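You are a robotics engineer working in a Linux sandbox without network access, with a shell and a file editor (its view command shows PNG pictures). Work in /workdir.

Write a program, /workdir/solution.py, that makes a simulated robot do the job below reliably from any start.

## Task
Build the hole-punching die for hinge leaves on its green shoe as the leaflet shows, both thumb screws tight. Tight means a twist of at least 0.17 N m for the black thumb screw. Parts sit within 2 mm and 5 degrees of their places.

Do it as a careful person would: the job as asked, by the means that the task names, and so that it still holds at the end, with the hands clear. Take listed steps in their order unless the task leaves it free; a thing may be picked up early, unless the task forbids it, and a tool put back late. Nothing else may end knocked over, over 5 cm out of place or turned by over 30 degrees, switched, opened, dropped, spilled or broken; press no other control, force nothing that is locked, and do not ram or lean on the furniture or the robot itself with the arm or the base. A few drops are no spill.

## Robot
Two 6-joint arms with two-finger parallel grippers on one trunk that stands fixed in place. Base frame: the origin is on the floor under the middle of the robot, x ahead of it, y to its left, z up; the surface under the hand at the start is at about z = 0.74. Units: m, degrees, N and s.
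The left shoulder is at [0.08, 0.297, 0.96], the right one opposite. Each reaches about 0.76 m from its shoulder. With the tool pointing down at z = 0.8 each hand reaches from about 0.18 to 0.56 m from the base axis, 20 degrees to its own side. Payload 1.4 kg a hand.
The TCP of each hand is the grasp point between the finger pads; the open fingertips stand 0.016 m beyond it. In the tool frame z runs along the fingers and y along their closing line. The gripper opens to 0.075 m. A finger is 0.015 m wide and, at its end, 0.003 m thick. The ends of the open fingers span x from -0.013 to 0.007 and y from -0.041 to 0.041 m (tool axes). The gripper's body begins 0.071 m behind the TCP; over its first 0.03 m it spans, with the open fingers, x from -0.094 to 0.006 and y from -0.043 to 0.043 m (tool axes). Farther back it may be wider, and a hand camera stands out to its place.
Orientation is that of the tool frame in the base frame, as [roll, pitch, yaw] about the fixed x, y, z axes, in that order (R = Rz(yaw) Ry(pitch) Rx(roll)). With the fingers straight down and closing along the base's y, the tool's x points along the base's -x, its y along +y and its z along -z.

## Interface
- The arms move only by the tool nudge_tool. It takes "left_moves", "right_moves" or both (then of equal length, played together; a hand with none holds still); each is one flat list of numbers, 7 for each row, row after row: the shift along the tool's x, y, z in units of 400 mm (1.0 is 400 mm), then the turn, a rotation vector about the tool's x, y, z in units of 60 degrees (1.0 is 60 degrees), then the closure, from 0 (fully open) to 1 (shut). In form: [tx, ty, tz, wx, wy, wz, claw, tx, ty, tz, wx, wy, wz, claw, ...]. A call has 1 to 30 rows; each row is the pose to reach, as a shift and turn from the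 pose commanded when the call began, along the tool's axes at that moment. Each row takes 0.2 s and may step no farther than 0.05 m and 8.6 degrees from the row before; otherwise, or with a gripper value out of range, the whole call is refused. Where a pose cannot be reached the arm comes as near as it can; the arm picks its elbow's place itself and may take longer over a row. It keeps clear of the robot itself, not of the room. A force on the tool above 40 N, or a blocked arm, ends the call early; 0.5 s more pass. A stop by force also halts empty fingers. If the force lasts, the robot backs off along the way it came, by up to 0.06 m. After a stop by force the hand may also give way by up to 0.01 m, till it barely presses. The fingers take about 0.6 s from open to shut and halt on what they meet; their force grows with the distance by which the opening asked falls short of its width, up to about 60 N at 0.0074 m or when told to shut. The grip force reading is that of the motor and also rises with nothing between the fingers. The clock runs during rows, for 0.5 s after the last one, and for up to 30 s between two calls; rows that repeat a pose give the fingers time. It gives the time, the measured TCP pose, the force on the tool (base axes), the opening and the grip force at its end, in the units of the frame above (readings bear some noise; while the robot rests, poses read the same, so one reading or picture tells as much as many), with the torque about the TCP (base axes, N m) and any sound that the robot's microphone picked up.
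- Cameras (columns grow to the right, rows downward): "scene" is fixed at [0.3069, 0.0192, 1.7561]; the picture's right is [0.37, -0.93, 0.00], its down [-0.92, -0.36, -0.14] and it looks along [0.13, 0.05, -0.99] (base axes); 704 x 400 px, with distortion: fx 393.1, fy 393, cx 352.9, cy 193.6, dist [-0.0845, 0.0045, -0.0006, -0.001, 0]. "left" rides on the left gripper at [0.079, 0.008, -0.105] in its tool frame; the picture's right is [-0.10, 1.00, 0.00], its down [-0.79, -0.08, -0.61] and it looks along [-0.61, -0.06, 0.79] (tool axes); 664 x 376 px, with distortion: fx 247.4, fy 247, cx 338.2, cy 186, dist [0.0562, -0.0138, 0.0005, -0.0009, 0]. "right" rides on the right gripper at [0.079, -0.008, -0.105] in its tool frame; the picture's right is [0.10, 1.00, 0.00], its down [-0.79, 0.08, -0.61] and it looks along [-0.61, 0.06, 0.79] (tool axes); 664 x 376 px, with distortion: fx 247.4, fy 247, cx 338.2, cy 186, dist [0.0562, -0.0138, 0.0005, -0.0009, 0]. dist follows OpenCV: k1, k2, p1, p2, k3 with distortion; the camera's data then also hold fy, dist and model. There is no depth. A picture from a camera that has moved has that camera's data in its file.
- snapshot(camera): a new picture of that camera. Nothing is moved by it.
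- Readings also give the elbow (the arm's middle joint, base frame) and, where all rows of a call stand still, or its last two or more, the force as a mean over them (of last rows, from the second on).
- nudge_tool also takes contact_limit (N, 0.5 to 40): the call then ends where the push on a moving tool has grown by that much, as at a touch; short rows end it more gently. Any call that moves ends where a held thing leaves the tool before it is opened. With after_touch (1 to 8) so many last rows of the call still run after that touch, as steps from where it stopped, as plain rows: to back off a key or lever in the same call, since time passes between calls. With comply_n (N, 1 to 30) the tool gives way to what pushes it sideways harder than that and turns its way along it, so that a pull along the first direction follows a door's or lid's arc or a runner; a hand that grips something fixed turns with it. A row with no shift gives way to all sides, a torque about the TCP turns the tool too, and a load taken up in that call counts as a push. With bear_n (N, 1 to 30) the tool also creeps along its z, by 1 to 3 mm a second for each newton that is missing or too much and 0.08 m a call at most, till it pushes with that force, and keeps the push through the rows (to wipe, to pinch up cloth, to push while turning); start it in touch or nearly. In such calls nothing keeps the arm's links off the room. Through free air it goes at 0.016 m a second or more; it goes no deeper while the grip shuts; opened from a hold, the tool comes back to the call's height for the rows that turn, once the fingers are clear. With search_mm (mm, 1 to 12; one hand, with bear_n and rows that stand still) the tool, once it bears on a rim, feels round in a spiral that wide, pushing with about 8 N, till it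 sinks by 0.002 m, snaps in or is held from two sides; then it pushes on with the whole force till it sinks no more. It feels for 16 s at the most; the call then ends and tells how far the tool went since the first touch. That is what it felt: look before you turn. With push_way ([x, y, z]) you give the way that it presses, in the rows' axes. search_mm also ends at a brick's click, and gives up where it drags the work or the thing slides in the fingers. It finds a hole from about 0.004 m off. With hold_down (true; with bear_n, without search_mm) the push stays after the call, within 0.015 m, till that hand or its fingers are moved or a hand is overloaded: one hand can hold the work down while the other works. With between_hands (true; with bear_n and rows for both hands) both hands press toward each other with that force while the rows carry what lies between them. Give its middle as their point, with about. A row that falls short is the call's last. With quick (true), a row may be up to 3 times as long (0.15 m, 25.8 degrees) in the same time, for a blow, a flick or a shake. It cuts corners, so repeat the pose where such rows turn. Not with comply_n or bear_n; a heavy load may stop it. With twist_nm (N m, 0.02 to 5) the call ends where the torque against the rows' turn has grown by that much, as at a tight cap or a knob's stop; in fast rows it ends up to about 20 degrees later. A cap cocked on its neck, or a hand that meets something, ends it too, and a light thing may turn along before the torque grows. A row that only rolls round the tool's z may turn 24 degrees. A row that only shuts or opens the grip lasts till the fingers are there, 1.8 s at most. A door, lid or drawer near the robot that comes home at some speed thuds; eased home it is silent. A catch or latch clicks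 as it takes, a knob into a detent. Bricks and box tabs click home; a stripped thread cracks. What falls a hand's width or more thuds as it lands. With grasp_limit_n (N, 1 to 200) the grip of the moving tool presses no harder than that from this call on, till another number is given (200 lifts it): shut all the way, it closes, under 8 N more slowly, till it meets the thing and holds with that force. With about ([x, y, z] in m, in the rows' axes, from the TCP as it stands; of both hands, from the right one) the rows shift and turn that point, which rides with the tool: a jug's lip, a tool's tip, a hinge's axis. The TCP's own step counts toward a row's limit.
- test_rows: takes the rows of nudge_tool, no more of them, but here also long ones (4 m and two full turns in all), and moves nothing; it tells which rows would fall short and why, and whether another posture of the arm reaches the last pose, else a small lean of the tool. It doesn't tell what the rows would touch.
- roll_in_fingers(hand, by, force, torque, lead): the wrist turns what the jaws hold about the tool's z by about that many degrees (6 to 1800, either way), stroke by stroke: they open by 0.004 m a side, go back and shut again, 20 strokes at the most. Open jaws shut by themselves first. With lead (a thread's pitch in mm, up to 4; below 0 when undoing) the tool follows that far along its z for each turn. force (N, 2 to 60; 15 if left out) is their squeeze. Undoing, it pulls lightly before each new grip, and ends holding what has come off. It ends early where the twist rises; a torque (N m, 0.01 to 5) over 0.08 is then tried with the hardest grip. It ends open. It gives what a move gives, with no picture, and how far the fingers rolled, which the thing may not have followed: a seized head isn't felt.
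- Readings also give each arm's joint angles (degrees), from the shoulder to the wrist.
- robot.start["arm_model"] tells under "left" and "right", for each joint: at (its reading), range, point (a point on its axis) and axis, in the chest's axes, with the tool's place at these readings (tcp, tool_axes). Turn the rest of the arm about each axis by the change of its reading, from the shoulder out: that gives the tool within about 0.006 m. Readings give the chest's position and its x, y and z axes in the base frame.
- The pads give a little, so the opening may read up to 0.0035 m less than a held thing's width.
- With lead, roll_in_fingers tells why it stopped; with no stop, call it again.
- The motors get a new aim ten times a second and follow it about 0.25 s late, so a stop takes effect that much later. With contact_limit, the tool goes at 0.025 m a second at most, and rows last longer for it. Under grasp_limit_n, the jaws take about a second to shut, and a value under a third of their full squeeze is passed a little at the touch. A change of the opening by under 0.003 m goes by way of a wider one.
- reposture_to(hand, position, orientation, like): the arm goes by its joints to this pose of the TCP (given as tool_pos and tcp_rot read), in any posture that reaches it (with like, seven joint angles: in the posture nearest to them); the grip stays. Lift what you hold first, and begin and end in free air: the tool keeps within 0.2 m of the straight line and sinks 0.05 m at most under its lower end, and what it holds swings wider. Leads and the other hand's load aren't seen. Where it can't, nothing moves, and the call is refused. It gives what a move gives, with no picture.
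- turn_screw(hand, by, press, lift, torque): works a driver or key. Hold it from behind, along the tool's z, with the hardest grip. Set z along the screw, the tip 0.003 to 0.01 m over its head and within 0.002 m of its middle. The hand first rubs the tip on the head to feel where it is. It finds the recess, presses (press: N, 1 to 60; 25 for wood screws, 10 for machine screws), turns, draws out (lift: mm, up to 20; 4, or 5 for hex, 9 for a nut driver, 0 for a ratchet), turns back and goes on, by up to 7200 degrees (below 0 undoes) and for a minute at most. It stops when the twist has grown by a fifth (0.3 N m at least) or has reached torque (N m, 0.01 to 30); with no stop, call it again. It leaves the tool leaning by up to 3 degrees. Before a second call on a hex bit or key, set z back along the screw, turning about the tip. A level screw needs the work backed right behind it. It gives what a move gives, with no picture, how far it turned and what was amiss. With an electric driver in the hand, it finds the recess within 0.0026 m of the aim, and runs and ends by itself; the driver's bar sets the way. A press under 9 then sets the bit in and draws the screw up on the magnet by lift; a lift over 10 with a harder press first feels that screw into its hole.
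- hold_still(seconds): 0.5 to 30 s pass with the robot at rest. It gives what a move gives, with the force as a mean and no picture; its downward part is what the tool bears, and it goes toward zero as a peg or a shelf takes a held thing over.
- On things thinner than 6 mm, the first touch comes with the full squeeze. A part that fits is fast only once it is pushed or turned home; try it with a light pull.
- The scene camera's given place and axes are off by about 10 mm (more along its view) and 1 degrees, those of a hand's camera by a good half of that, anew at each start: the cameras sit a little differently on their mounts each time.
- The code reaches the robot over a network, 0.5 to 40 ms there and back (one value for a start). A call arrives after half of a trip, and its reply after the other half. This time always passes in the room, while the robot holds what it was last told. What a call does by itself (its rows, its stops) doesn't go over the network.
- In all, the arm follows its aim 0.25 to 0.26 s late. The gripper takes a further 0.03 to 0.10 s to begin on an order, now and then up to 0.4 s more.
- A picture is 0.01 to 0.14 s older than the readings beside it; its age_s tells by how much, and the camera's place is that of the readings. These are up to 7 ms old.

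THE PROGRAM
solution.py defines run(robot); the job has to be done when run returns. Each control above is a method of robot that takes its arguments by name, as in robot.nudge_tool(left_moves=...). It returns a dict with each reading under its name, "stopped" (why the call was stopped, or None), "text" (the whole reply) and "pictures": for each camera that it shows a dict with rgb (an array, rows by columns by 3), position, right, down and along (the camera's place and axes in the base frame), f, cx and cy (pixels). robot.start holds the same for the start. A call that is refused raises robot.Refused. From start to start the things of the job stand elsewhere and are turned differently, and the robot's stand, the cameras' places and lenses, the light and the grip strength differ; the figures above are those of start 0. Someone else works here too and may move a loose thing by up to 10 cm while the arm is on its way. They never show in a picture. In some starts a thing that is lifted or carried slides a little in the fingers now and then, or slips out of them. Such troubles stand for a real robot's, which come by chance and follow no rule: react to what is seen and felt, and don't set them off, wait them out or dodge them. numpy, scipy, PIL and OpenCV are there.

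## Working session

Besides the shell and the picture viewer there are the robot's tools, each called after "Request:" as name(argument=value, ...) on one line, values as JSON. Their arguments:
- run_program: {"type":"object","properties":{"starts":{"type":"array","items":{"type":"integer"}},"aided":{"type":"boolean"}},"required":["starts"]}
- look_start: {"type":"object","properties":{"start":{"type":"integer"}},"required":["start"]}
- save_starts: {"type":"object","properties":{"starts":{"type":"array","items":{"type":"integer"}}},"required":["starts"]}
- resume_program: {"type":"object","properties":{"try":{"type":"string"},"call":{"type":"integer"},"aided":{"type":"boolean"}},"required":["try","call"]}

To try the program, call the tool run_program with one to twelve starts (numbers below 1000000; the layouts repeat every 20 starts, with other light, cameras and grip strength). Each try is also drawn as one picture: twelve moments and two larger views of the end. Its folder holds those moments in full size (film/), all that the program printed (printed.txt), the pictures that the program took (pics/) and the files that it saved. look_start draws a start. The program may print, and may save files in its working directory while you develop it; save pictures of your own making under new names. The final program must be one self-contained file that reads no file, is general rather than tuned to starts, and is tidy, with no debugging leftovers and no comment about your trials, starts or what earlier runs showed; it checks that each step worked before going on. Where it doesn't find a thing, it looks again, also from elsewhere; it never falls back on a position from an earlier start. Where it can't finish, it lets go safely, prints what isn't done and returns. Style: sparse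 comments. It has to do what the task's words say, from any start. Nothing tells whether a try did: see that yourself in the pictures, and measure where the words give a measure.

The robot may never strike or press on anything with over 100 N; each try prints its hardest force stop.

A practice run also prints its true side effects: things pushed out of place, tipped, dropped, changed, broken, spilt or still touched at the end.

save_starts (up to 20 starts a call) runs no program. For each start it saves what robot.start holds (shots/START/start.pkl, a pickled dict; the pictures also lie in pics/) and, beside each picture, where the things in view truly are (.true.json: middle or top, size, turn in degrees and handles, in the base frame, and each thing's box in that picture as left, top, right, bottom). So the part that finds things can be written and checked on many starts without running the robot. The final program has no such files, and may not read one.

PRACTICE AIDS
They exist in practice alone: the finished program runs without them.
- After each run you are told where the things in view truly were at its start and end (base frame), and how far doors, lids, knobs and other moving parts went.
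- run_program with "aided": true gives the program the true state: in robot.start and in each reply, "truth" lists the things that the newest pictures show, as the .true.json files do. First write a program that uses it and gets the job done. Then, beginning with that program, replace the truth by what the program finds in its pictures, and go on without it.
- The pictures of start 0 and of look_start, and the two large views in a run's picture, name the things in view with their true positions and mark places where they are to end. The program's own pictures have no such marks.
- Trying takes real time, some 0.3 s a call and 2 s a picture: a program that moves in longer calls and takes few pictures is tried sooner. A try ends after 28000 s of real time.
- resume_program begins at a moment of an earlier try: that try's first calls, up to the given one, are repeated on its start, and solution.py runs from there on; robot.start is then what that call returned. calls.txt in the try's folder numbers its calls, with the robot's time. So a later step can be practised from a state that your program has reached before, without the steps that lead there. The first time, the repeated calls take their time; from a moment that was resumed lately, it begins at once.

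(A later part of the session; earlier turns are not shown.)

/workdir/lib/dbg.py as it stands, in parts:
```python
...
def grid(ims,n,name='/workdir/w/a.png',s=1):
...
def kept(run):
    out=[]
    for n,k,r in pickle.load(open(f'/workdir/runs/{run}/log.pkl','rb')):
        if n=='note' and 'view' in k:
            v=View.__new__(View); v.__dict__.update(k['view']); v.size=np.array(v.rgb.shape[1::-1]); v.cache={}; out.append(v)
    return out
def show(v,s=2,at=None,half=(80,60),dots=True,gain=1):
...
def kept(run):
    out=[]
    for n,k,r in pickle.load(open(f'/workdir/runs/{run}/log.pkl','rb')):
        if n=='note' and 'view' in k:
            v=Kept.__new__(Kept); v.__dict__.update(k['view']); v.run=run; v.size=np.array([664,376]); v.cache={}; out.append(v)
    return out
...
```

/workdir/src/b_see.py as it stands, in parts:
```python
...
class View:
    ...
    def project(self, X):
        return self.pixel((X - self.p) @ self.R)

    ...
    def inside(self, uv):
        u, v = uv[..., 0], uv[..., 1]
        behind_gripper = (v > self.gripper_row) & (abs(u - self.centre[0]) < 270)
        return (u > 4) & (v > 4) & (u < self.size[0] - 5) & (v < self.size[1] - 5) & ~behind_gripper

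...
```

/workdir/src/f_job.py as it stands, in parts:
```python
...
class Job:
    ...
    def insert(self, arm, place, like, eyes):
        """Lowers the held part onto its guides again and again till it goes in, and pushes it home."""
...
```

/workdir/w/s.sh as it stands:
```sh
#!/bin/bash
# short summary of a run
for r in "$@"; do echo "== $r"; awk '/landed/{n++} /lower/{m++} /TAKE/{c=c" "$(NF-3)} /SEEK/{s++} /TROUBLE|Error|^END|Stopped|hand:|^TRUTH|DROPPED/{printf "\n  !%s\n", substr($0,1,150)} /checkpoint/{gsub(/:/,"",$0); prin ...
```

```bash
cd /workdir; cat w/v.py; cat w/ck.py; cat w/x8.py; cat w/map.py
```

```text
# python w/v.py RUN list | RUN i,j,k [y z | kind] [half] [scale]
import sys; sys.path.insert(0,'/workdir/lib')
from dbg import *
V=kept(sys.argv[1])
if sys.argv[2]=='list': print([v.tag for v in V]); sys.exit()
idx=[]
for s in sys.argv[2].split(','):
    if s[0]=='t':
        a,b=map(float,s[1:].split('-')); idx+=[i for i,v in enumerate(V) if a<=float(v.tag.split('t')[-1])<=b]
    else: idx.append(int(s))
opt=dict(a.split('=') for a in sys.argv[3:]); half=int(opt.get('h',60)); s=int(opt.get('s',3)); ims=[]
for i in idx:
    v=V[i]; shoe=[b for b in v.bodies if b[0]=='shoe'][0]
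    if 'y' in opt: at=shoe[1]+shoe[2]@[0,float(opt['y'])*MM,float(opt.get('z',10))*MM]
    elif 'at' in opt: at=np.array(eval(opt['at']))
    elif 'tcp' in opt: at=v.tool[0]+v.tool[1]@[0,0,float(opt['tcp'])*MM]
    else: at=None
    ims.append(show(v,s if at is not None else int(opt.get('s',1)),at,(half,int(opt.get('hv',half))),opt.get('d','1')=='1',float(opt.get('g',1))))
grid(ims,int(opt.get('n',4 if at is not None else 2)))
import sys; sys.path.insert(0,'/workdir/lib')
from dbg import *
def load_ck(run,n):
    n,job=pickle.load(open(f'/workdir/runs/{run}/ck_{n}.pkl','rb'))
    for b in job.world.bodies: b.shape=SHAPES[b.kind]
    job.grasps={kind: (Grasps.of_round if SHAPES[kind].round else Grasps.of_plate)(SHAPES[kind]) for kind, *_ in STEPS}
    return job
import sys; sys.path.insert(0,'/workdir/w')
from sv import *
def fingers(arm):
    cp,cR=arm.camera_in_tool(); X=np.array([[0,0,.016],[0,.0375,.016],[0,-.0375,.016],[0,0,.04]]); C=(X-cp)@cR; return (C[:,:2]/C[:,2:]*247)
ims=[]
for run in sorted(glob.glob('/workdir/runs/029_*')):
    r=os.path.basename(run); job,V=pictures(r); o=r[-2:]
    fs=sorted(glob.glob(run+'/ck_*.pkl'),key=lambda f:int(f.split('_')[-1][:-4]))
    J=[pickle.load(open(f,'rb'))[1] for f in (fs[0],fs[-1])]
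    for i,a in enumerate(job.arms):
        a.calibrate_mount(V[a.name]); f0=fingers(a)
        o+=' | %s %s'%(a.name[0],(a.errors[MOUNT]*np.r_[[1e3]*3,[57.3]*3]).round(1))+''.join(' d%s'%(fingers(j.arms[i])-f0)[[0,3]].ravel().round(1) for j in J)
        if r[-2:] in('59','40'):
            v=V[a.name][-1]; v.locate(); im=cv2.resize(np.clip(np.mean([x.rgb for x in V[a.name]],0)*1.5,0,255).astype(np.uint8),None,fx=2,fy=2,interpolation=cv2.INTER_CUBIC)
            p,R,_=a.tool(v.state)
            for sign in (1,-1):
                P=(FINGER_OUTLINE+[0,v.state.opening/MM/2,0])*[1,sign,1]*MM
                for j in range(7):
                    for u in (v.project(segment(P[j],P[j+1],.003)[:,:3]@R.T+p)+.5)*2-.5: cv2.circle(im,(int(u[0]*16),int(u[1]*16)),10,(255,0,255),-1,cv2.LINE_AA,4)
            ims.append(im[330:,300:1000])
    print(o.replace('  ',' '))
grid(ims,2)
import sys; sys.path.insert(0,'/workdir/lib'); sys.path.insert(0,'/workdir/w')
from dbg import *
import json,glob
def layout(i):
    T={}
    for f in glob.glob(f'/workdir/shots/{i}/pics/*.true.json'):
        for t in json.load(open(f))['things']: T[t['name'],tuple(t['centre'])]=t
    return list(T.values())
COL={'pillar':(120,120,120),'dowel':(160,160,160),'spring':(255,0,0),'bush':(220,170,0),'punch':(0,160,160),'screw':(0,0,0),'die plate':(40,40,40),'punch plate':(190,190,200),'top plate':(0,0,255)}
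if __name__=='__main__':
  ims=[]
  for i in range(20):
    T=layout(i); im=np.full((260,400,3),255,np.uint8); S=400
    px=lambda x,y:(int(200-y*S),int(260-(x-.15)*S))
    pil=min([t['centre'] for t in T if t['name']=='guide pillar'],key=lambda c:c[1]); sh=np.array([pil[0]-.03,pil[1]-.295])
    def box(c,hx,hy,col,yaw=0,th=1):
        P=(corners((-hx,hx),(-hy,hy),(0,))[[0,1,3,2]]@yawed(yaw).T)[:,:2]+c[:2]
        cv2.polylines(im,[np.array([px(*p) for p in P])],True,col,th)
    box(sh,.04,.098,(0,160,0)); box(sh,.05,.125,(0,160,0)); box(sh+[-.02,.283],.075,.105,(160,100,0)); box(sh+[-.056,-.266],.11,.095,(160,100,0))
    for t in T:
        k=NAMES.get(t['name']); c=np.array(t['centre'])
        if k is None: print(i,t); continue
        if 'plate' in k: box(c,t['size'][0]/2,t['size'][1]/2,COL[k],t['yaw'],1+(t['tilt']>0))
        else: cv2.circle(im,px(*c[:2]),max(2,int(SHAPES[k].radius*S)),COL[k],-1 if t['tilt']<3 else 1)
        if t['tilt']>0: cv2.putText(im,str(t['tilt']),px(*c[:2]),0,.4,(255,0,255))
    cv2.putText(im,f'{i} n={len(T)}',(3,14),0,.5,(0,0,0)); cv2.rectangle(im,(0,0),(399,259),(0,0,0))
    ims.append(im)
  grid(ims,4)
```

```bash
cd /workdir; w/s.sh 029_start44 029_start57 029_start41 029_start59 029_start53 | cut -c1-260
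```

```text
== 029_start44
survey[L0 G0] dowel[L2 G3 3.27] 
  ! 148 TROUBLE it cannot be reached
  ! 214 TROUBLE it cannot be reached
  ! 302 TROUBLE it cannot be reached
  ! 380 TROUBLE the dowel is not where it should be
  ! 434 TROUBLE it cannot be reached
  ! 492 TROUBLE it cannot be reached
  ! 535 TROUBLE the dowel is not where it should be
  ! 691 TROUBLE the dowel is not where it should be
  ! 773 TROUBLE the arm fell short
dowel[L2 G1 25.66 5.67 4.27 7.57 7.82 S15] dieP[L3 G1 6.72] bush[L1 G1 3.47] bush[L1 G3 4.42 4.31] bush[L2 G1 8.29] pillar[L2 G1 2.73] 
  !1089 TROUBLE stopped in row 7 (left hand): the held thing left the tool; the commanded pose is now the measured one
  !1089 TROUBLE the pillar is not where it should be
  !1134 TROUBLE it cannot be reached
  !1152 TROUBLE it cannot be reached
  !1170 TROUBLE it cannot be reached
  !1188 TROUBLE it cannot be reached
  !1206 TROUBLE it cannot be reached
  !1224 TROUBLE it cannot be reached
  !1242 TROUBLE it cannot be reached
  !1260 TROUBLE it cannot be reached
  !Stopped: it cannot be reached. Not done: the pillar at -72 mm, the spring at 72 mm, the spring at -72 mm, the punch plate at 0 mm, the punch at 0 mm, 
  !TRUTH pi(0,0,0) do(0,0,0) sp(-183,48,-22) pi(-8,231,-21,t90) do(0,0,0,t2) sp(-225,-38,-22) diP(-1,-1,0) bu(-1,-1,0) pu(97,98,-46) bu(0,-1,0) pu(-142,2
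  !END t=1271 cpu=274 real=1657 mem=268
== 029_start57
survey[L0 G0 S8] dowel[L3 G1 0.79] dowel[L3 G1 1.06] dieP[L3 G1 12.63] bush[L5 G1 2.87] 
  ! 635 TROUBLE the bush does not go in
  ! 663 TROUBLE the arm fell short
bush[L20 G2 2.91 3.92] bush[L3 G1 4.41] pillar[L1 G1 0.53] pillar[L3 G1 1.22] spring[L1 G1 0.54] spring[L2 G1 1.26] punchP[L3 G1 7.51] 
  !1031 TROUBLE the punch is not where it should be
punch[L2 G1 4.83 5.48 S3] 
  !1129 TROUBLE the punch is not where it should be
  !1424 TROUBLE the punch is not where it should be
  !1592 TROUBLE it cannot be reached
  !1632 TROUBLE it cannot be reached
  !1672 TROUBLE it cannot be reached
  !1712 TROUBLE it cannot be reached
  !1804 TROUBLE it cannot be reached
  !1880 TROUBLE it cannot be reached
  !1930 TROUBLE it cannot be reached
  !2017 TROUBLE it cannot be reached
  !Stopped: it cannot be reached. Not done: the punch at 26 mm, the punch at -26 mm, the top plate at 0 mm, the screw at 46 mm, the screw at -46 mm.
  !TRUTH pi(0,1,0,t2) sp(0,1,0) pi(0,1,0,t2) sp(0,1,0) diP(-1,0,0) bu(-1,0,0) pu(129,150,-46) bu(-1,0,0) pu(233,193,-46) bu(-1,0,0) pu(1,2,0) puP(1,2,0) 
  !END t=2028 cpu=405 real=2662 mem=349
== 029_start41
survey[L0 G0 S2] dowel[L2 G2 0.77] dowel[L2 G1 1.07] dieP[L6 G1 10.73] bush[L1 G3 3.18] bush[L2 G1 4.24] bush[L1 G2 4.61] pillar[L1 G1 0.51] pillar[L2 G2 1.21] spring[L1 G1 1.09] spring[L1 G1 1.83] punchP[L4 G2 6.75] punch[L2 G1 3.89] 
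  ! 723 TROUBLE the punch is not where it should be
  ! 776 TROUBLE the punch is not where it should be
  !1135 TROUBLE the arm fell short
  !1137 TROUBLE the arm fell short
  !1140 TROUBLE the arm fell short
  !1142 TROUBLE the arm fell short
  !1145 TROUBLE the arm fell short
  !1148 TROUBLE the arm fell short
  !1150 TROUBLE the arm fell short
  !1153 TROUBLE the arm fell short
  !Stopped: the arm fell short. Not done: the punch at 26 mm, the punch at -26 mm, the top plate at 0 mm, the screw at 46 mm, the screw at -46 mm.
  !TRUTH pi(0,-1,0) do(0,0,0) sp(1,0,0) pi(0,-1,0) do(0,0,0,t2) sp(0,-1,0) diP(0,0,0) bu(-1,0,0) pu(1,-1,0) bu(0,0,0) pu(46,-9,-41) bu(-1,0,0) pu(-232,-5
  !END t=1164 cpu=289 real=1736 mem=209
== 029_start59
survey[L0 G0 S15] 
  ! 430 TROUBLE the dowel does not go in
  ! 529 TROUBLE the dowel does not go in
  ! 677 TROUBLE the dowel does not go in
dowel[L53 G4 0.70 1.38] dowel[L15 G3 0.85] dieP[L4 G1 7.82] bush[L6 G2 2.66] bush[L7 G3 4.28] 
  !1441 TROUBLE stopped in row 7 (right hand): the held thing left the tool; the commanded pose is now the measured one
  !1441 TROUBLE the top plate is not where it should be
bush[L6 G10 12.76 14.88 4.31 S34] pillar[L6 G2 0.43] pillar[L3 G2 0.79] spring[L1 G2 0.46] spring[L1 G4 0.79] 
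  !2126 TROUBLE a pose is out of reach
punchP[L18 G2 5.26 5.70] punch[L2 G2 3.40] punch[L1 G2 3.33] 
  !2367 TROUBLE it cannot be reached
punch[L1 G2 4.65 S2] topP[L1 G2 2.59] screw[L1 G1 1.78] screw[L1 G2 1.90] 
  !Stopped: CAP
  !TRUTH pi(-1,0,0) do(0,0,0) sp(-1,0,0) pi(-1,0,0) do(0,0,0) sp(-1,0,0) diP(-1,0,0) bu(-1,0,0) bu(0,0,0) bu(0,0,0) puP(-1,1,0) toP(-2,1,-1) sc(-1,1,4) s
  !END t=2605 cpu=449 real=3418 mem=330
== 029_start53
survey[L0 G0 S1] dowel[L2 G2 0.71] dowel[L3 G1 0.94] dieP[L4 G1 3.29] bush[L4 G1 2.79] 
  ! 350 TROUBLE the arm fell short
  ! 351 TROUBLE the arm fell short
  ! 352 TROUBLE the arm fell short
  ! 352 TROUBLE the arm fell short
  ! 353 TROUBLE the arm fell short
  ! 354 TROUBLE the arm fell short
  ! 355 TROUBLE the arm fell short
  ! 356 TROUBLE the arm fell short
  ! 356 TROUBLE the arm fell short
  ! 357 TROUBLE the arm fell short
  !Stopped: the arm fell short. Not done: the bush at 26 mm, the bush at -26 mm, the pillar at 72 mm, the pillar at -72 mm, the spring at 72 mm, the spri
  !TRUTH pi(30,283,3) do(0,0,0,t2) sp(-106,33,-22) pi(30,223,3) do(0,0,0) sp(108,48,-22) diP(-1,0,0) bu(205,150,-23) pu(60,247,-46,t17) bu(-1,0,0) pu(-17
  !END t=388 cpu=87 real=764 mem=195
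```

```bash
cd /workdir; python w/map.py; cat w/sv.py; cat w/mock.py
```

```text
# offline replay of the first survey stage
import sys; sys.path.insert(0,'/workdir/w')
from map import *
import io,contextlib
def pictures(run):
    log=pickle.load(open(f'/workdir/runs/{run}/log.pkl','rb'))
    class Rb: start=log[0][2]
    job=Job(Rb); A={a.name:a for a in job.arms}; V={n:[] for n in A}
    notes=[k['view'] for n,k,r in log if n=='note' and 'view' in k][:12]
    for n,k,r in log[1:]:
        if n in('nudge_tool','reposture_to'):
            for s in A:
                if s+'_moves' in k or k.get('hand')==s: A[s].read(r)
        if n=='snapshot' and k['camera'] in A and len(V[k['camera']])<6:
            a=A[k['camera']]
            if 'pictures' in r: pic=r['pictures'][a.name]
            elif 'shot' in r: pic=dict(r['lens'],rgb=picture(run,r['shot']))
            else:
                v=min([v for v in notes if v['side']==a.name],key=lambda v:norm(v['tool'][0]-a.tool()[0])+.1*norm(v['tool'][1]-a.tool()[1]))
                pic=dict(rgb=v['rgb'],f=v['focal'][0],fy=v['focal'][1],cx=v['centre'][0],cy=v['centre'][1],dist=v['dist'])
            V[a.name].append(View(pic,a))
        if all(len(v)==6 for v in V.values()): break
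    return job,V
class Rb0: start=pickle.load(open('/workdir/shots/0/start.pkl','rb'))
def survey(run):
    f=f'/workdir/w/sv_{run}.pkl'
    if not os.path.exists(f):
        job,V=pictures(run); pickle.dump({n:[(v.rgb,v.focal,v.centre,v.dist,v.state.q,v.state.lag,v.state.opening) for v in V[n]] for n in V},open(f,'wb'))
    D=pickle.load(open(f,'rb'))
    job=Job(Rb0); views=[]
    for a in job.arms:
        own=[]
        for rgb,fo,c,d,q,lag,op in D[a.name]:
            a.state=State(q,lag,op,np.zeros(3)); own.append(View(dict(rgb=rgb,f=fo[0],fy=fo[1],cx=c[0],cy=c[1],dist=d),a))
        a.calibrate_mount(own); views+=own
    views=sorted(views, key=lambda view: -colour_match('shoe', view.image.values()[:int(view.gripper_row):4, ::4]).sum())
    job.sweep=lambda shift:views; job.seek=lambda *a:None
    for a in job.arms: a.reposture=lambda q:None
    job.survey(); return job,views
def judge(run,job):
    T=layout(int(run.split('start')[1])%20); pil=min([t['centre'] for t in T if t['name']=='guide pillar'],key=lambda c:c[1])
    sh=np.array([pil[0]-.03,pil[1]-.295,.762]); o=run[4:]
    fix=lambda p:(p-job.shoe.p)@job.shoe.R+sh
    for k in ('rack','tray','leaflet'): o+=' %s%s'%(k[0],((fix(job.world.all(k)[0].p)-sh)[:2]*1000).round().astype(int))
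    left=list(T)
    for b in job.loose():
        m=fix(b.point(*b.shape.centre)); t=[t for t in left if NAMES[t['name']]==b.kind and norm(m-t['centre'])<.012]
        if t:
            left.remove(t[0])
            if norm(m-t[0]['centre'])>.005 or abs(lean(b.R[:,2])-t[0]['tilt'])>5: o+=' ~%s%s%.0f'%(b.kind,((m-t[0]['centre'])*1000).round(),lean(b.R[:,2])-t[0]['tilt'])
        else: o+=' +%s%s'%(b.kind,m.round(2)) if not (b.kind=='screw' and len(job.world.all('screw'))>sum(NAMES[t['name']]=='screw' for t in T) and not any(NAMES[t['name']]=='screw' and norm(m-t['centre'])<.05 for t in T)) else ' (screw)'
    o+=''.join(' -%s%s'%(NAMES[t['name']],t['centre'][:2]) for t in left)+' traces %d'%len(job.traces)
    return o
RUNS=[os.path.basename(r) for p in('016','017','023') for r in sorted(glob.glob(f'/workdir/runs/{p}_*'))]+['019_start0']
def one(run):
    t=time.time()
    try:
        job,views=survey(run); return judge(run,job)+' %.0fs'%(time.time()-t)
    except Exception as e: return run+' '+repr(e)
if __name__=='__main__':
    with multiprocessing.Pool(2) as P:
        for o in P.imap(one,sys.argv[1:] or RUNS): print(o,flush=True)
# kinematic mock of the robot: checks the planner on all layouts
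import sys; sys.path.insert(0,'/workdir/w')
from map import *
import dbg
class Rb:
    start=pickle.load(open('/workdir/shots/0/start.pkl','rb'))
    class Refused(Exception): pass
OUT=[]; T=[0]; VERB=[False]
def mdev(what,*a):
    if what=='print' and VERB[0]: print('%4.0f'%T[0],' '.join(map(fmt,a)))
    if what!='print': return
    if a[0]=='TAKE': OUT.append('%s%s:%.0f'%(a[1].kind[:2]+'P'*('plate' in a[1].kind),'LR'[a[3]],a[5]))
    if a[0]==' PUT cost': OUT.append('>%.0f'%a[1] if a[2] is True else '>stand(%.2f,%.2f)'%tuple(a[2][:2]))
    if a[0]=='TROUBLE': OUT.append('!'+str(a[1]))
    if a[0]=='SWING': OUT.append('swing%s:%d/%.0f'%('LR'[a[1]],a[3],a[2]))
M.dev=mdev
def send(s,commands,force=np.zeros(3),via=None,**o):
    T[0]+=.2*len(commands)+.5
    if joint_room(np.array(commands)).min()<-2: s.adrift=True; raise Trouble('the arm fell short')
    if o.get('check',True):
        rel=Relief(s.world.lying(),cell=2*MM) if len(commands)>8 else None
        if rel is not None:
            pts=np.vstack([HAND_POINTS]); d=max(depth_in(rel,placed(pts,*s.tool(State(q,np.zeros(6),0,np.zeros(3)))[:2]),0) for q in commands[::2])
            if d>0: OUT.append('HIT%.0f'%(d/MM))
    s.command=commands[-1]; s.state=State(commands[-1],s.lag_at(commands[-1],via),s.state.opening,s.weight()); s.twist=.5*(s.claw>.99)
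Arm.send=send; Arm.rest=lambda s,q,way=None:q; Arm.give=lambda s,q,f:0*q; Arm.learn_lead=lambda *a:None; Arm.allows=lambda *a:True; Arm.spans=lambda *a:True
def rep(s,q): send(s,[q]); s.adrift=False
Arm.reposture=rep
def grip(s,opening,force=0):
    s.set_opening(opening); s.state.opening=opening or .012; T[0]+=1.5
Arm.grip=grip
Job.look=lambda *a:1
rng=np.random.default_rng(0)
def sight_load(s,arm,eyes,shift,turn):
    b=arm.held; arm.state.opening=b.shape.width
    if shift==1:
        b.R=rot(np.zeros(3))@b.R
        if not b.shape.round:
            if abs(b.R[1,0])>np.cos(6*DEG): pass
        r=turned(1,rng.normal()*2); b.p=PADS+r@(b.p-PADS)+rng.normal(size=3)*[MM,0,.7*MM]; b.R=r@b.R
Job.sight_load=sight_load
def insert(s,arm,place,like,eyes):
    arm.bear(arm.approach(*carrying(arm.held,*place.entry(),like))); arm.bear(arm.line((*carrying(arm.held,*place.home(),like),.005))); T[0]+=8
Job.insert=insert
def sight_screw(s,arm,screw): screw.p[2]=s.shoe.p[2]+SCREW_HOME
Job.sight_screw=sight_screw; Job.stir=lambda *a:None; Job.review=lambda *a:None; Job.seek=lambda *a:None; Job.has_dropped_in=lambda *a:False
Body.tie=lambda *a:None
oldput=Job.put
def put(s,arm,place):
    b=arm.held; e=oldput(s,arm,place); p,R=place.home(); b.p=p
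    b.R=R if b.shape.round or b.R[:,1]@R[:,1]>0 else R@yawed(180); return e
Job.put=put; Job.settle=lambda *a:None
def make(i,seed=0):
    global rng; rng=np.random.default_rng(seed)
    job=Job(Rb); w=job.world; L=layout(i); w.random=np.random.default_rng(seed)
    pil=min([t['centre'] for t in L if t['name']=='guide pillar'],key=lambda c:c[1]); sh=np.array([pil[0]-.03,pil[1]-.295,.762])
    fs=[f for f in sorted(glob.glob('/workdir/w/worlds/*.pkl')) if int(f.split('start')[1][:-4])%20==i]
    found=[b for f in fs for b in pickle.load(open(f,'rb'))]
    job.shoe=w.add('shoe',sh,EYE,.01,.01); w.add('rack',sh+[-.0195,.282,0],EYE,.01,.01); w.add('tray',sh+[-.01,-.27,-.004],EYE,.01,.01)
    lf=[b for b in found if b[0]=='leaflet']; w.add(*(lf[0] if lf else ('leaflet',sh+[.215,0,-.022],EYE)),.01,.01)
    for t in L:
        k=NAMES[t['name']]; c=np.array(t['centre']); S=SHAPES[k]
        near=[b for b in found if b[0]==k and norm(b[1]+b[2]@S.centre-c)<.012]
        R=yawed(t['yaw']+90) if 'plate' in k else EYE
        if t['tilt']>2:
            if near: R=rot(unit(swing(UP,near[0][2][:,2]))*t['tilt']*DEG)@R
            else:
                rel=Relief(w.bodies[:3],cell=MM); Rs=[rot(np.r_[np.cos(a),np.sin(a),0]*t['tilt']*DEG)@R for a in np.arange(0,360,5)*DEG]
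                R=min(Rs,key=lambda R:depth_in(rel,(S.lines[:,:3]-S.centre)@R.T+c,0))
        w.add(k,c-R@S.centre,R,.5,.5)
    s0=w.all('screw')[0].p; o=[b for b in found if b[0]=='screw' and norm(b[1]-s0)>.02]
    if o: w.add('screw',o[0][1]*[1,1,0]+UP*(TABLE if abs(o[0][1][2]-TABLE)<.003 else o[0][1][2]),EYE,.5,.5)
    else:
        G=corners(np.arange(.25,.6,.01),np.arange(-.4,.4,.01),(TABLE,)); G=G[Relief(w.bodies).height(G,.04)<TABLE+MM]; w.add('screw',G[rng.integers(len(G))],EYE,.5,.5)
    for a in job.arms:
        a.errors[OFFSET]=rng.normal(size=6)*[1,1,1.3,1.8,1.5,1.5]; a.errors[BASE]=rng.normal(size=6)*.003; a.errors[PLAY]=0
        a.reposture(a.joints_for(*mirrored(a,PARK)).q)
    job.survey=lambda:None
    return job
def one(a):
    i,seed=a; t=time.time(); OUT.clear(); T[0]=0; job=make(i,seed)
    try: job.build(); end='OK'
    except Trouble as e: end='FAIL '+str(e)
    except Exception: end=traceback.format_exc()
    o=' '.join(OUT).replace(' >','>')
    return '%2d %s sim%.0f cpu%.0f %s'%(i,end,T[0],time.time()-t,o)
if __name__=='__main__':
    seed=int(os.environ.get('SEED',0)); A=[(int(x),seed) for x in sys.argv[1:]] or [(i,seed) for i in range(20)]
    if len(A)==1: VERB[0]=bool(os.environ.get('V')); print(one(A[0]))
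    else:
        with multiprocessing.Pool(2) as P:
            for o in P.imap(one,A): print(o,flush=True)
```

View /workdir/w/a.png

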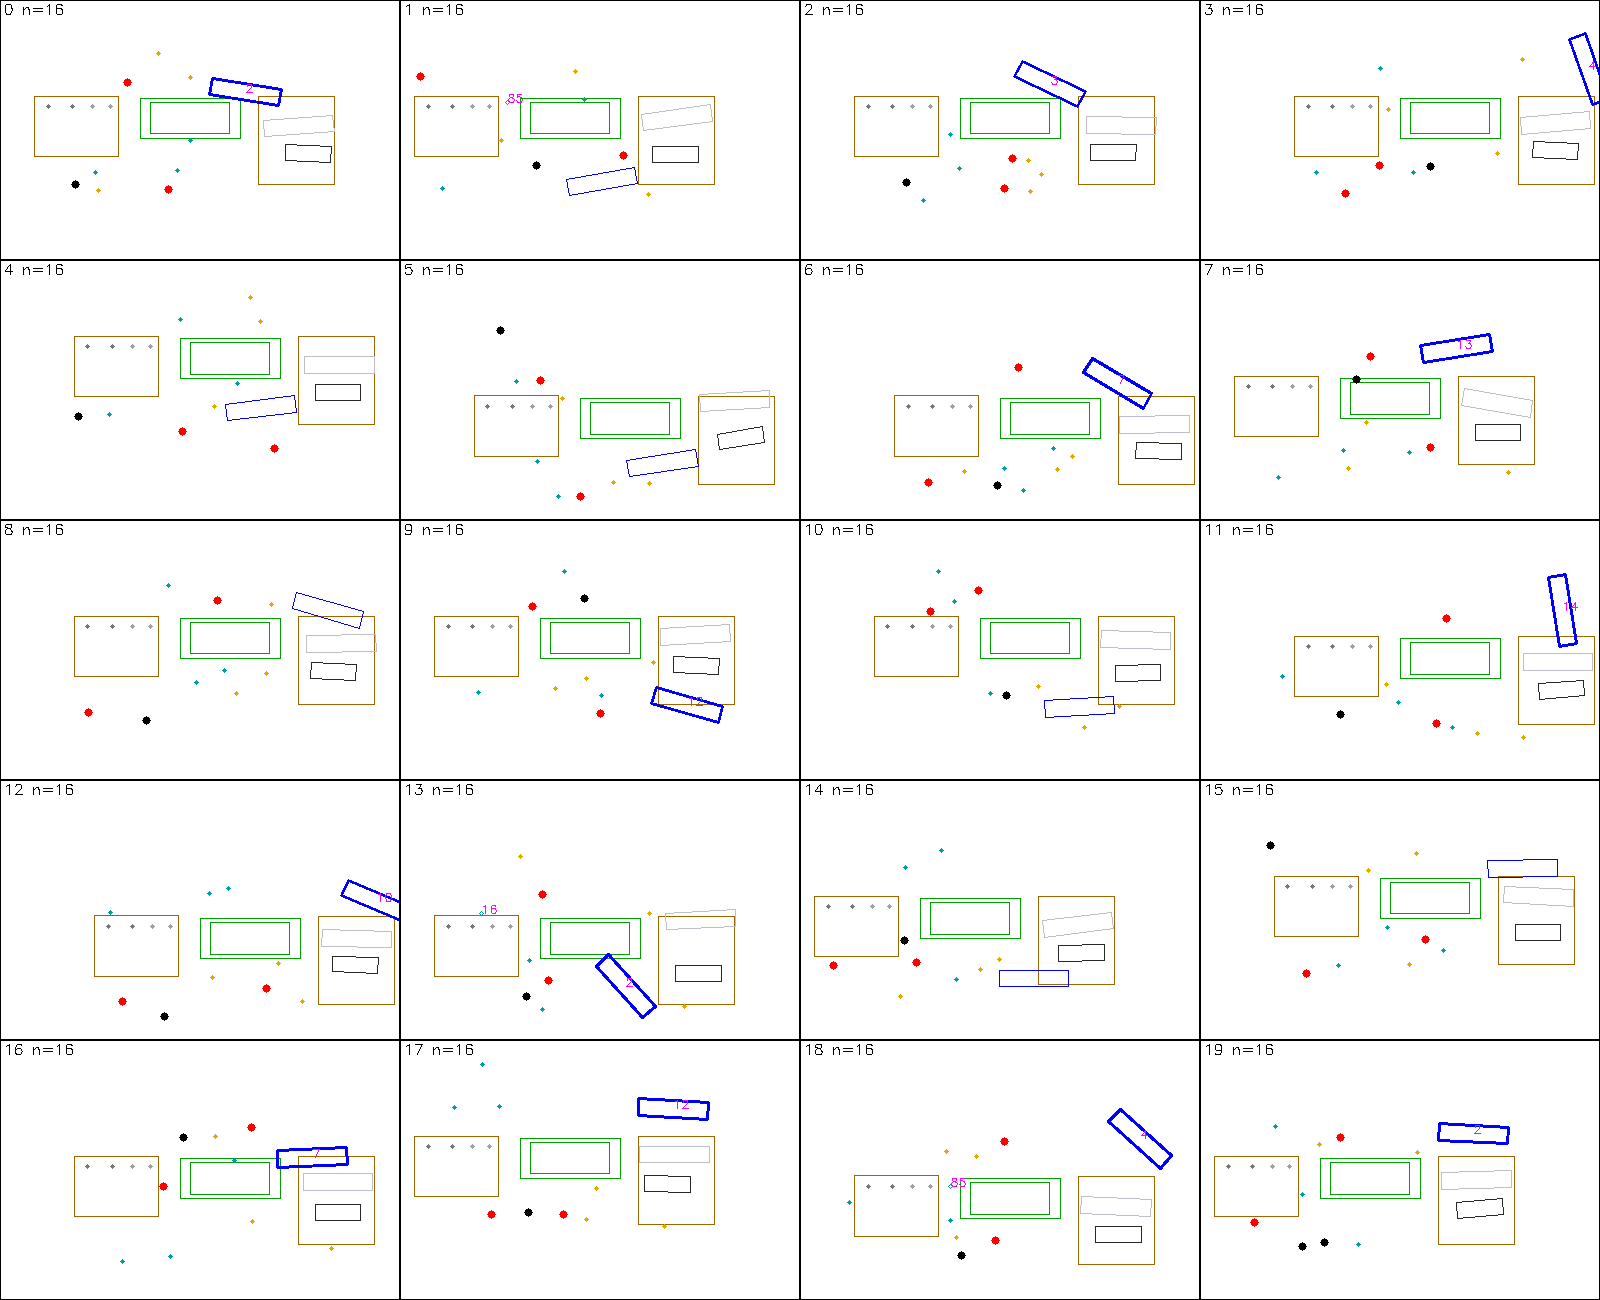

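```bash
cd /workdir; head -120 runs/029_start44/out.txt | cut -c1-170
```

```text
  41 shoe [0.43 0.43]
  41 shoe []
  41 shoe []
  41 rack [0.49 0.49]
  41 tray [0.46 0.25]
  41 leaflet [0.78 0.78]
  41  found die plate [ 0.463 -0.362  0.757] lean 0.5 0.62 [0.81 0.82 0.82]
  41  found punch plate [ 0.53  -0.369  0.757] lean 0.8 0.51 [0.74 0.75 0.76]
  41  found top plate [ 0.43  -0.169  0.741] lean 2.1 0.82 [0.83 0.87 0.87]
  41  found pillar [0.603 0.199 0.749] lean 0.4 0.42 [0.63 0.69 0.73]
  41  found pillar [0.606 0.26  0.749] lean 0.4 0.40 [0.51 0.58 0.73]
  41  found dowel [0.6   0.148 0.752] lean 2.2 0.15 [0.57 0.64 0.66]
  41  found spring [ 0.329 -0.197  0.743] lean 0.9 0.76 [0.80 0.84 0.89]
  41  found spring [0.38  0.032 0.741] lean 1.0 0.75 [0.69 0.76 0.83]
  41  found bush [ 0.44  -0.052  0.741] lean 2.7 0.58 [0.82 0.82 0.83]
  41  found screw [0.429 0.291 0.742] lean 1.1 0.44 [0.72 0.78 0.79]
  41  found punch [0.429 0.213 0.741] lean 0.6 0.41 [0.72 0.75 0.76]
  41  found screw [0.469 0.033 0.741] lean 1.4 0.40 [0.76 0.77 0.80]
  41  found bush [ 0.706 -0.154  0.74 ] lean 0.8 0.37 [0 0 0.86]
  41  found bush [ 0.645 -0.177  0.74 ] lean 1.2 0.36 [0 0 0.82]
  41  found dowel [ 0.448 -0.304  0.753] lean 92.6 0.44 [0.39 0.46 0.64]
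  41  found punch [ 0.495 -0.111  0.74 ] lean 2.6 0.29 [0.57 0.58 0.66]
  41  found punch [0.664 0.024 0.738] lean 3.3 0.27 [0 0.39 0.68]
[checkpoint survey: call 28 t=41.4 cpu=53]
  41 TAKE dowel [0.6   0.149 0.749] lean 1.9 arm 0 cost 3.27 1.10 tilt 36.17
  77    look [0.68] dowel [0.599 0.148 0.749] lean 1.4
  82    lower [-0.8  1.6 -3.0]
  85    lower [-0.6  0.6 -2.0]
  89    lower [ 1.0 -0.7  0.5]
  89    look [0.56] dowel [0.599 0.148 0.749] lean 1.1
  90    grip 6.60
  92    look [0.68] foot [20.3 -0.1 32.5] axis [39.  -0.1] sd [0.5 0.2 0.9]
  92  PUT cost 1.48 True foot [20.3 -0.1 32.5] axis [39.  -0.1] sd [0.5 0.2 0.9]
 103    look [0.57 0.53] foot [19.9 -0.1 33.2] axis [37.7 -0.1] sd [0.2 0.2 0.3]
 107    landed [ 1.4 -0.4 -0.0] -0.15 aim [ 0.0  0.0  0.0] trim [ 0.0  0.0  0.0]
 109    pressed [ 2.2 -1.5 -0.0] -0.85 [-2.0  1.9  7.1]
 110    look [0.66 0.63] foot [20.2 -0.2 32.9] axis [38.1 -0.2] sd [0.2 0.2 0.3]
 110    seen [ 3.2 -0.3 -0.0] -0.10
 113    landed [-1.9 -1.2 -0.0] 4.19 aim [ 0.0  0.1 -0.0] trim [-0.5  0.2  0.0]
 115    pressed [-1.6 -1.3 -0.0] 12.21 [ 1.9 -1.0  2.7]
 118    pushed [ 1.5  0.2  0.9] [-5.1  1.9  9.2]
 122    look [0.71 0.72] dowel [ 0.561 -0.05   0.745] lean 0.4
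 122    left at [ 0.3 -0.5  0.3] 0.42
[checkpoint dowel at 46 mm: call 58 t=121.9 cpu=58]
 148 TROUBLE it cannot be reached
 148 SEEK [dowel] [ 0.467 -0.305  0.750]
 177  found dowel [ 0.449 -0.303  0.753] lean 87.2 0.48 [0 0.37 0.42]
 177 SEEK [dowel] [ 0.660  0.420  0.740]
 193  found dowel [0.525 0.294 0.746] lean 93.0 0.56 [0 0.58]
 214 TROUBLE it cannot be reached
 214 SEEK [dowel] [ 0.508  0.293  0.750]
 242  found dowel [0.49  0.295 0.74 ] lean 89.0 0.40 [0.35 0.44 0.46]
 242 SEEK [dowel] [ 0.508  0.295  0.750]
 275  found dowel [0.486 0.294 0.743] lean 85.3 0.41 [0.41 0.49 0.57]
 302 TROUBLE it cannot be reached
 302 SEEK [dowel] [ 0.503  0.294  0.750]
 330  found dowel [0.371 0.356 0.742] lean 90.6 0.45 [0 0.32 0.46]
 330 SEEK [dowel] [ 0.353  0.358  0.750]
 367  found dowel [0.332 0.358 0.743] lean 94.1 0.53 [0.24 0.31 0.56]
 367 TAKE dowel [0.332 0.358 0.744] lean 90.1 arm 0 cost 25.66 0.63 tilt 7.57
 380    look [0.21] dowel [0.332 0.358 0.744] lean 90.1
 380 TROUBLE the dowel is not where it should be
 380 SEEK [dowel] [ 0.350  0.358  0.750]
 407  found dowel [0.333 0.36  0.74 ] lean 92.4 0.52 [0.41 0.42 0.50]
 434 TROUBLE it cannot be reached
 434 SEEK [dowel] [ 0.350  0.359  0.750]
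 464  found dowel [0.333 0.36  0.739] lean 91.2 0.53 [0.43 0.43 0.61]
 492 TROUBLE it cannot be reached
 492 SEEK [dowel] [ 0.351  0.359  0.750]
 522  found dowel [0.257 0.22  0.741] lean 4.1 0.31 [0 0.38 0.55]
 522 TAKE dowel [0.257 0.22  0.74 ] lean 0.1 arm 1 cost 5.67 1.90 tilt 29.95
 535    look [0.05] dowel [0.257 0.22  0.74 ] lean 0.1
 535 TROUBLE the dowel is not where it should be
 535 SEEK [dowel] [ 0.257  0.220  0.750]
 574  found dowel [0.266 0.1   0.744] lean 93.8 0.28 [0 0.10 0.38]
 574 SEEK [dowel] [ 0.283  0.097  0.750]
 624  found dowel [0.171 0.012 0.741] lean 2.1 0.28 [0 0.37 0.37]
 624 SEEK [dowel] [ 0.172  0.012  0.750]
 674  found dowel [0.314 0.044 0.74 ] lean 17.2 0.34 [0.33 0.41 0.66]
 674 TAKE dowel [0.314 0.044 0.74 ] lean 17.2 arm 1 cost 4.27 0.46 tilt 2.24
 691    look [0.05] dowel [0.314 0.044 0.74 ] lean 17.2
 691 TROUBLE the dowel is not where it should be
 691 SEEK [dowel] [ 0.309  0.043  0.750]
 739  found dowel [ 0.245 -0.069  0.746] lean 91.2 0.32 [0 0 0.27]
 739 SEEK [dowel] [ 0.660  0.420  0.740]
 755  found dowel [0.498 0.294 0.746] lean 91.2 0.55 [0 0.40]
 755 SEEK [dowel] [ 0.660  0.210  0.740]
 765  found dowel [0.598 0.102 0.75 ] lean 1.6 0.34 [0.43 0.80]
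 765 TAKE dowel [0.597 0.103 0.749] lean 1.4 arm 0 cost 7.57 1.64 tilt 43.60
 770    look [0.52] dowel [0.596 0.103 0.749] lean 1.1
 773 TROUBLE the arm fell short
 775 TAKE dowel [0.596 0.103 0.749] lean 1.1 arm 0 cost 7.82 2.19 tilt 51.37
 778    look [0.58] dowel [0.595 0.103 0.749] lean 1.1
 782    lower [ 0.1  1.3 -0.2]
 782    look [0.56] dowel [0.596 0.103 0.749] lean 1.2
 784    grip 6.60
 786    look [0.91] foot [21.4  0.  27.8] axis [50.8  0. ] sd [0.5 0.2 0.9]
 786  PUT cost 2.94 True foot [21.4  0.  27.8] axis [50.8  0. ] sd [0.5 0.2 0.9]
 800    look [0.61 0.77] foot [22.2  0.1 26.3] axis [52.2  0.2] sd [0.2 0.2 0.3]
 804    landed [ 0.7 -0.3 -0.0] 0.70 aim [ 0.0  0.0  0.0] trim [ 0.2  0.7  0.0]
 805    pressed [ 2.3 -1.5 -0.0] -0.08 [-3.5  3.1  6.8]
 806    look [0.54 0.70] foot [22.5  0.1 26.3] axis [52.5  0.2] sd [0.3 0.2 0.3]
 806    seen [ 3.2  0.5 -0.0] 0.53
 810    landed [-0.7  0.1 -0.0] 1.61 aim [-0.1 -0.1  0.0] trim [-0.1  0.8  0.0]
 812    pressed [-0.6 -0.6 -0.0] 11.83 [ 1.6 -1.2  2.8]
 814    pushed [ 2.8 -0.1  0.9] [-6.0  4.5 11.0]
 819    look [0.69 0.76] dowel [ 0.557 -0.142  0.745] lean 0.3
 819    left at [-0.1 -0.0 -0.0] 0.26
[checkpoint dowel at -46 mm: call 352 t=819.0 cpu=206]
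 819 TAKE die plate [ 0.463 -0.362  0.758] lean 0.4 arm 1 cost 6.72 1.44 tilt 22.51
 829    look [0.76] die plate [ 0.463 -0.362  0.758] lean 0.4
 833    lower [-0.6  0.3  0.2]
 833    look [0.64] die plate [ 0.463 -0.363  0.758] lean 0.4
 834    grip 39.60
 836    look [0.60] foot [-8.5  0.1 17.4] axis [-22.4  -0. ] sd [0.1 0.1 0.2]
 836  PUT cost 3.14 True foot [-8.5  0.1 17.4] axis [-22.4  -0. ] sd [0.1 0.1 0.2]
 853    look [0.63 0.83] foot [-8.4  0.  17.2] axis [-22.8  -0.4] sd [0.1 0.1 0.2]
 856    landed [-0.1  0.0 -0.1] 1.24 aim [ 0.0  0.0  0.0] trim [ 0.0  0.0  0.0]
 858    pressed [ 0.9  1.0 -0.3] 1.46 [ 0.0 -0.3  2.4]
 859    look [0.61 0.74] foot [-8.4  0.1 17. ] axis [-22.8  -0.3] sd [0.1 0.1 0.2]
```

```bash
cd /workdir; cat > w/g1.py <<'EOF'
import sys; sys.path.insert(0,'/workdir/lib')
from dbg import *
# python w/g1.py RUN  t:x,y,z ...   -> best views about time t of a point
V=kept(sys.argv[1]); ims=[]
for a in sys.argv[2:]:
    t,at=a.split(':'); at=np.array(eval(at)); t=float(t)
    vs=[v for v in V if abs(float(v.tag.split('t')[-1])-t)<1.5 and v.inside(v.project(at)) ] if False else [v for v in V if abs(float(v.tag.split('t')[-1])-t)<1.5 and (abs(v.project(at)-v.centre)<v.size/2-5).all() and (at-v.p)@v.R[:,2]>0]
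    vs=sorted(vs,key=lambda v:norm(v.p-at))[:3]
    for v in vs: ims.append(show(v,3,at,(42,32),True,1.2))
    ims+=[np.zeros_like(ims[0])]*(3-len(vs))
grid(ims,6)
EOF
python w/g1.py 029_start44 41:.465,-.304,.753 41:.598,.102,.77 177:.465,-.304,.753 193:.508,.294,.746 275:.503,.294,.743 367:.35,.358,.743 464:.35,.358,.743 522:.257,.22,.76 674:.314,.044,.76 765:.598,.102,.77
```

```text
(no output)
```

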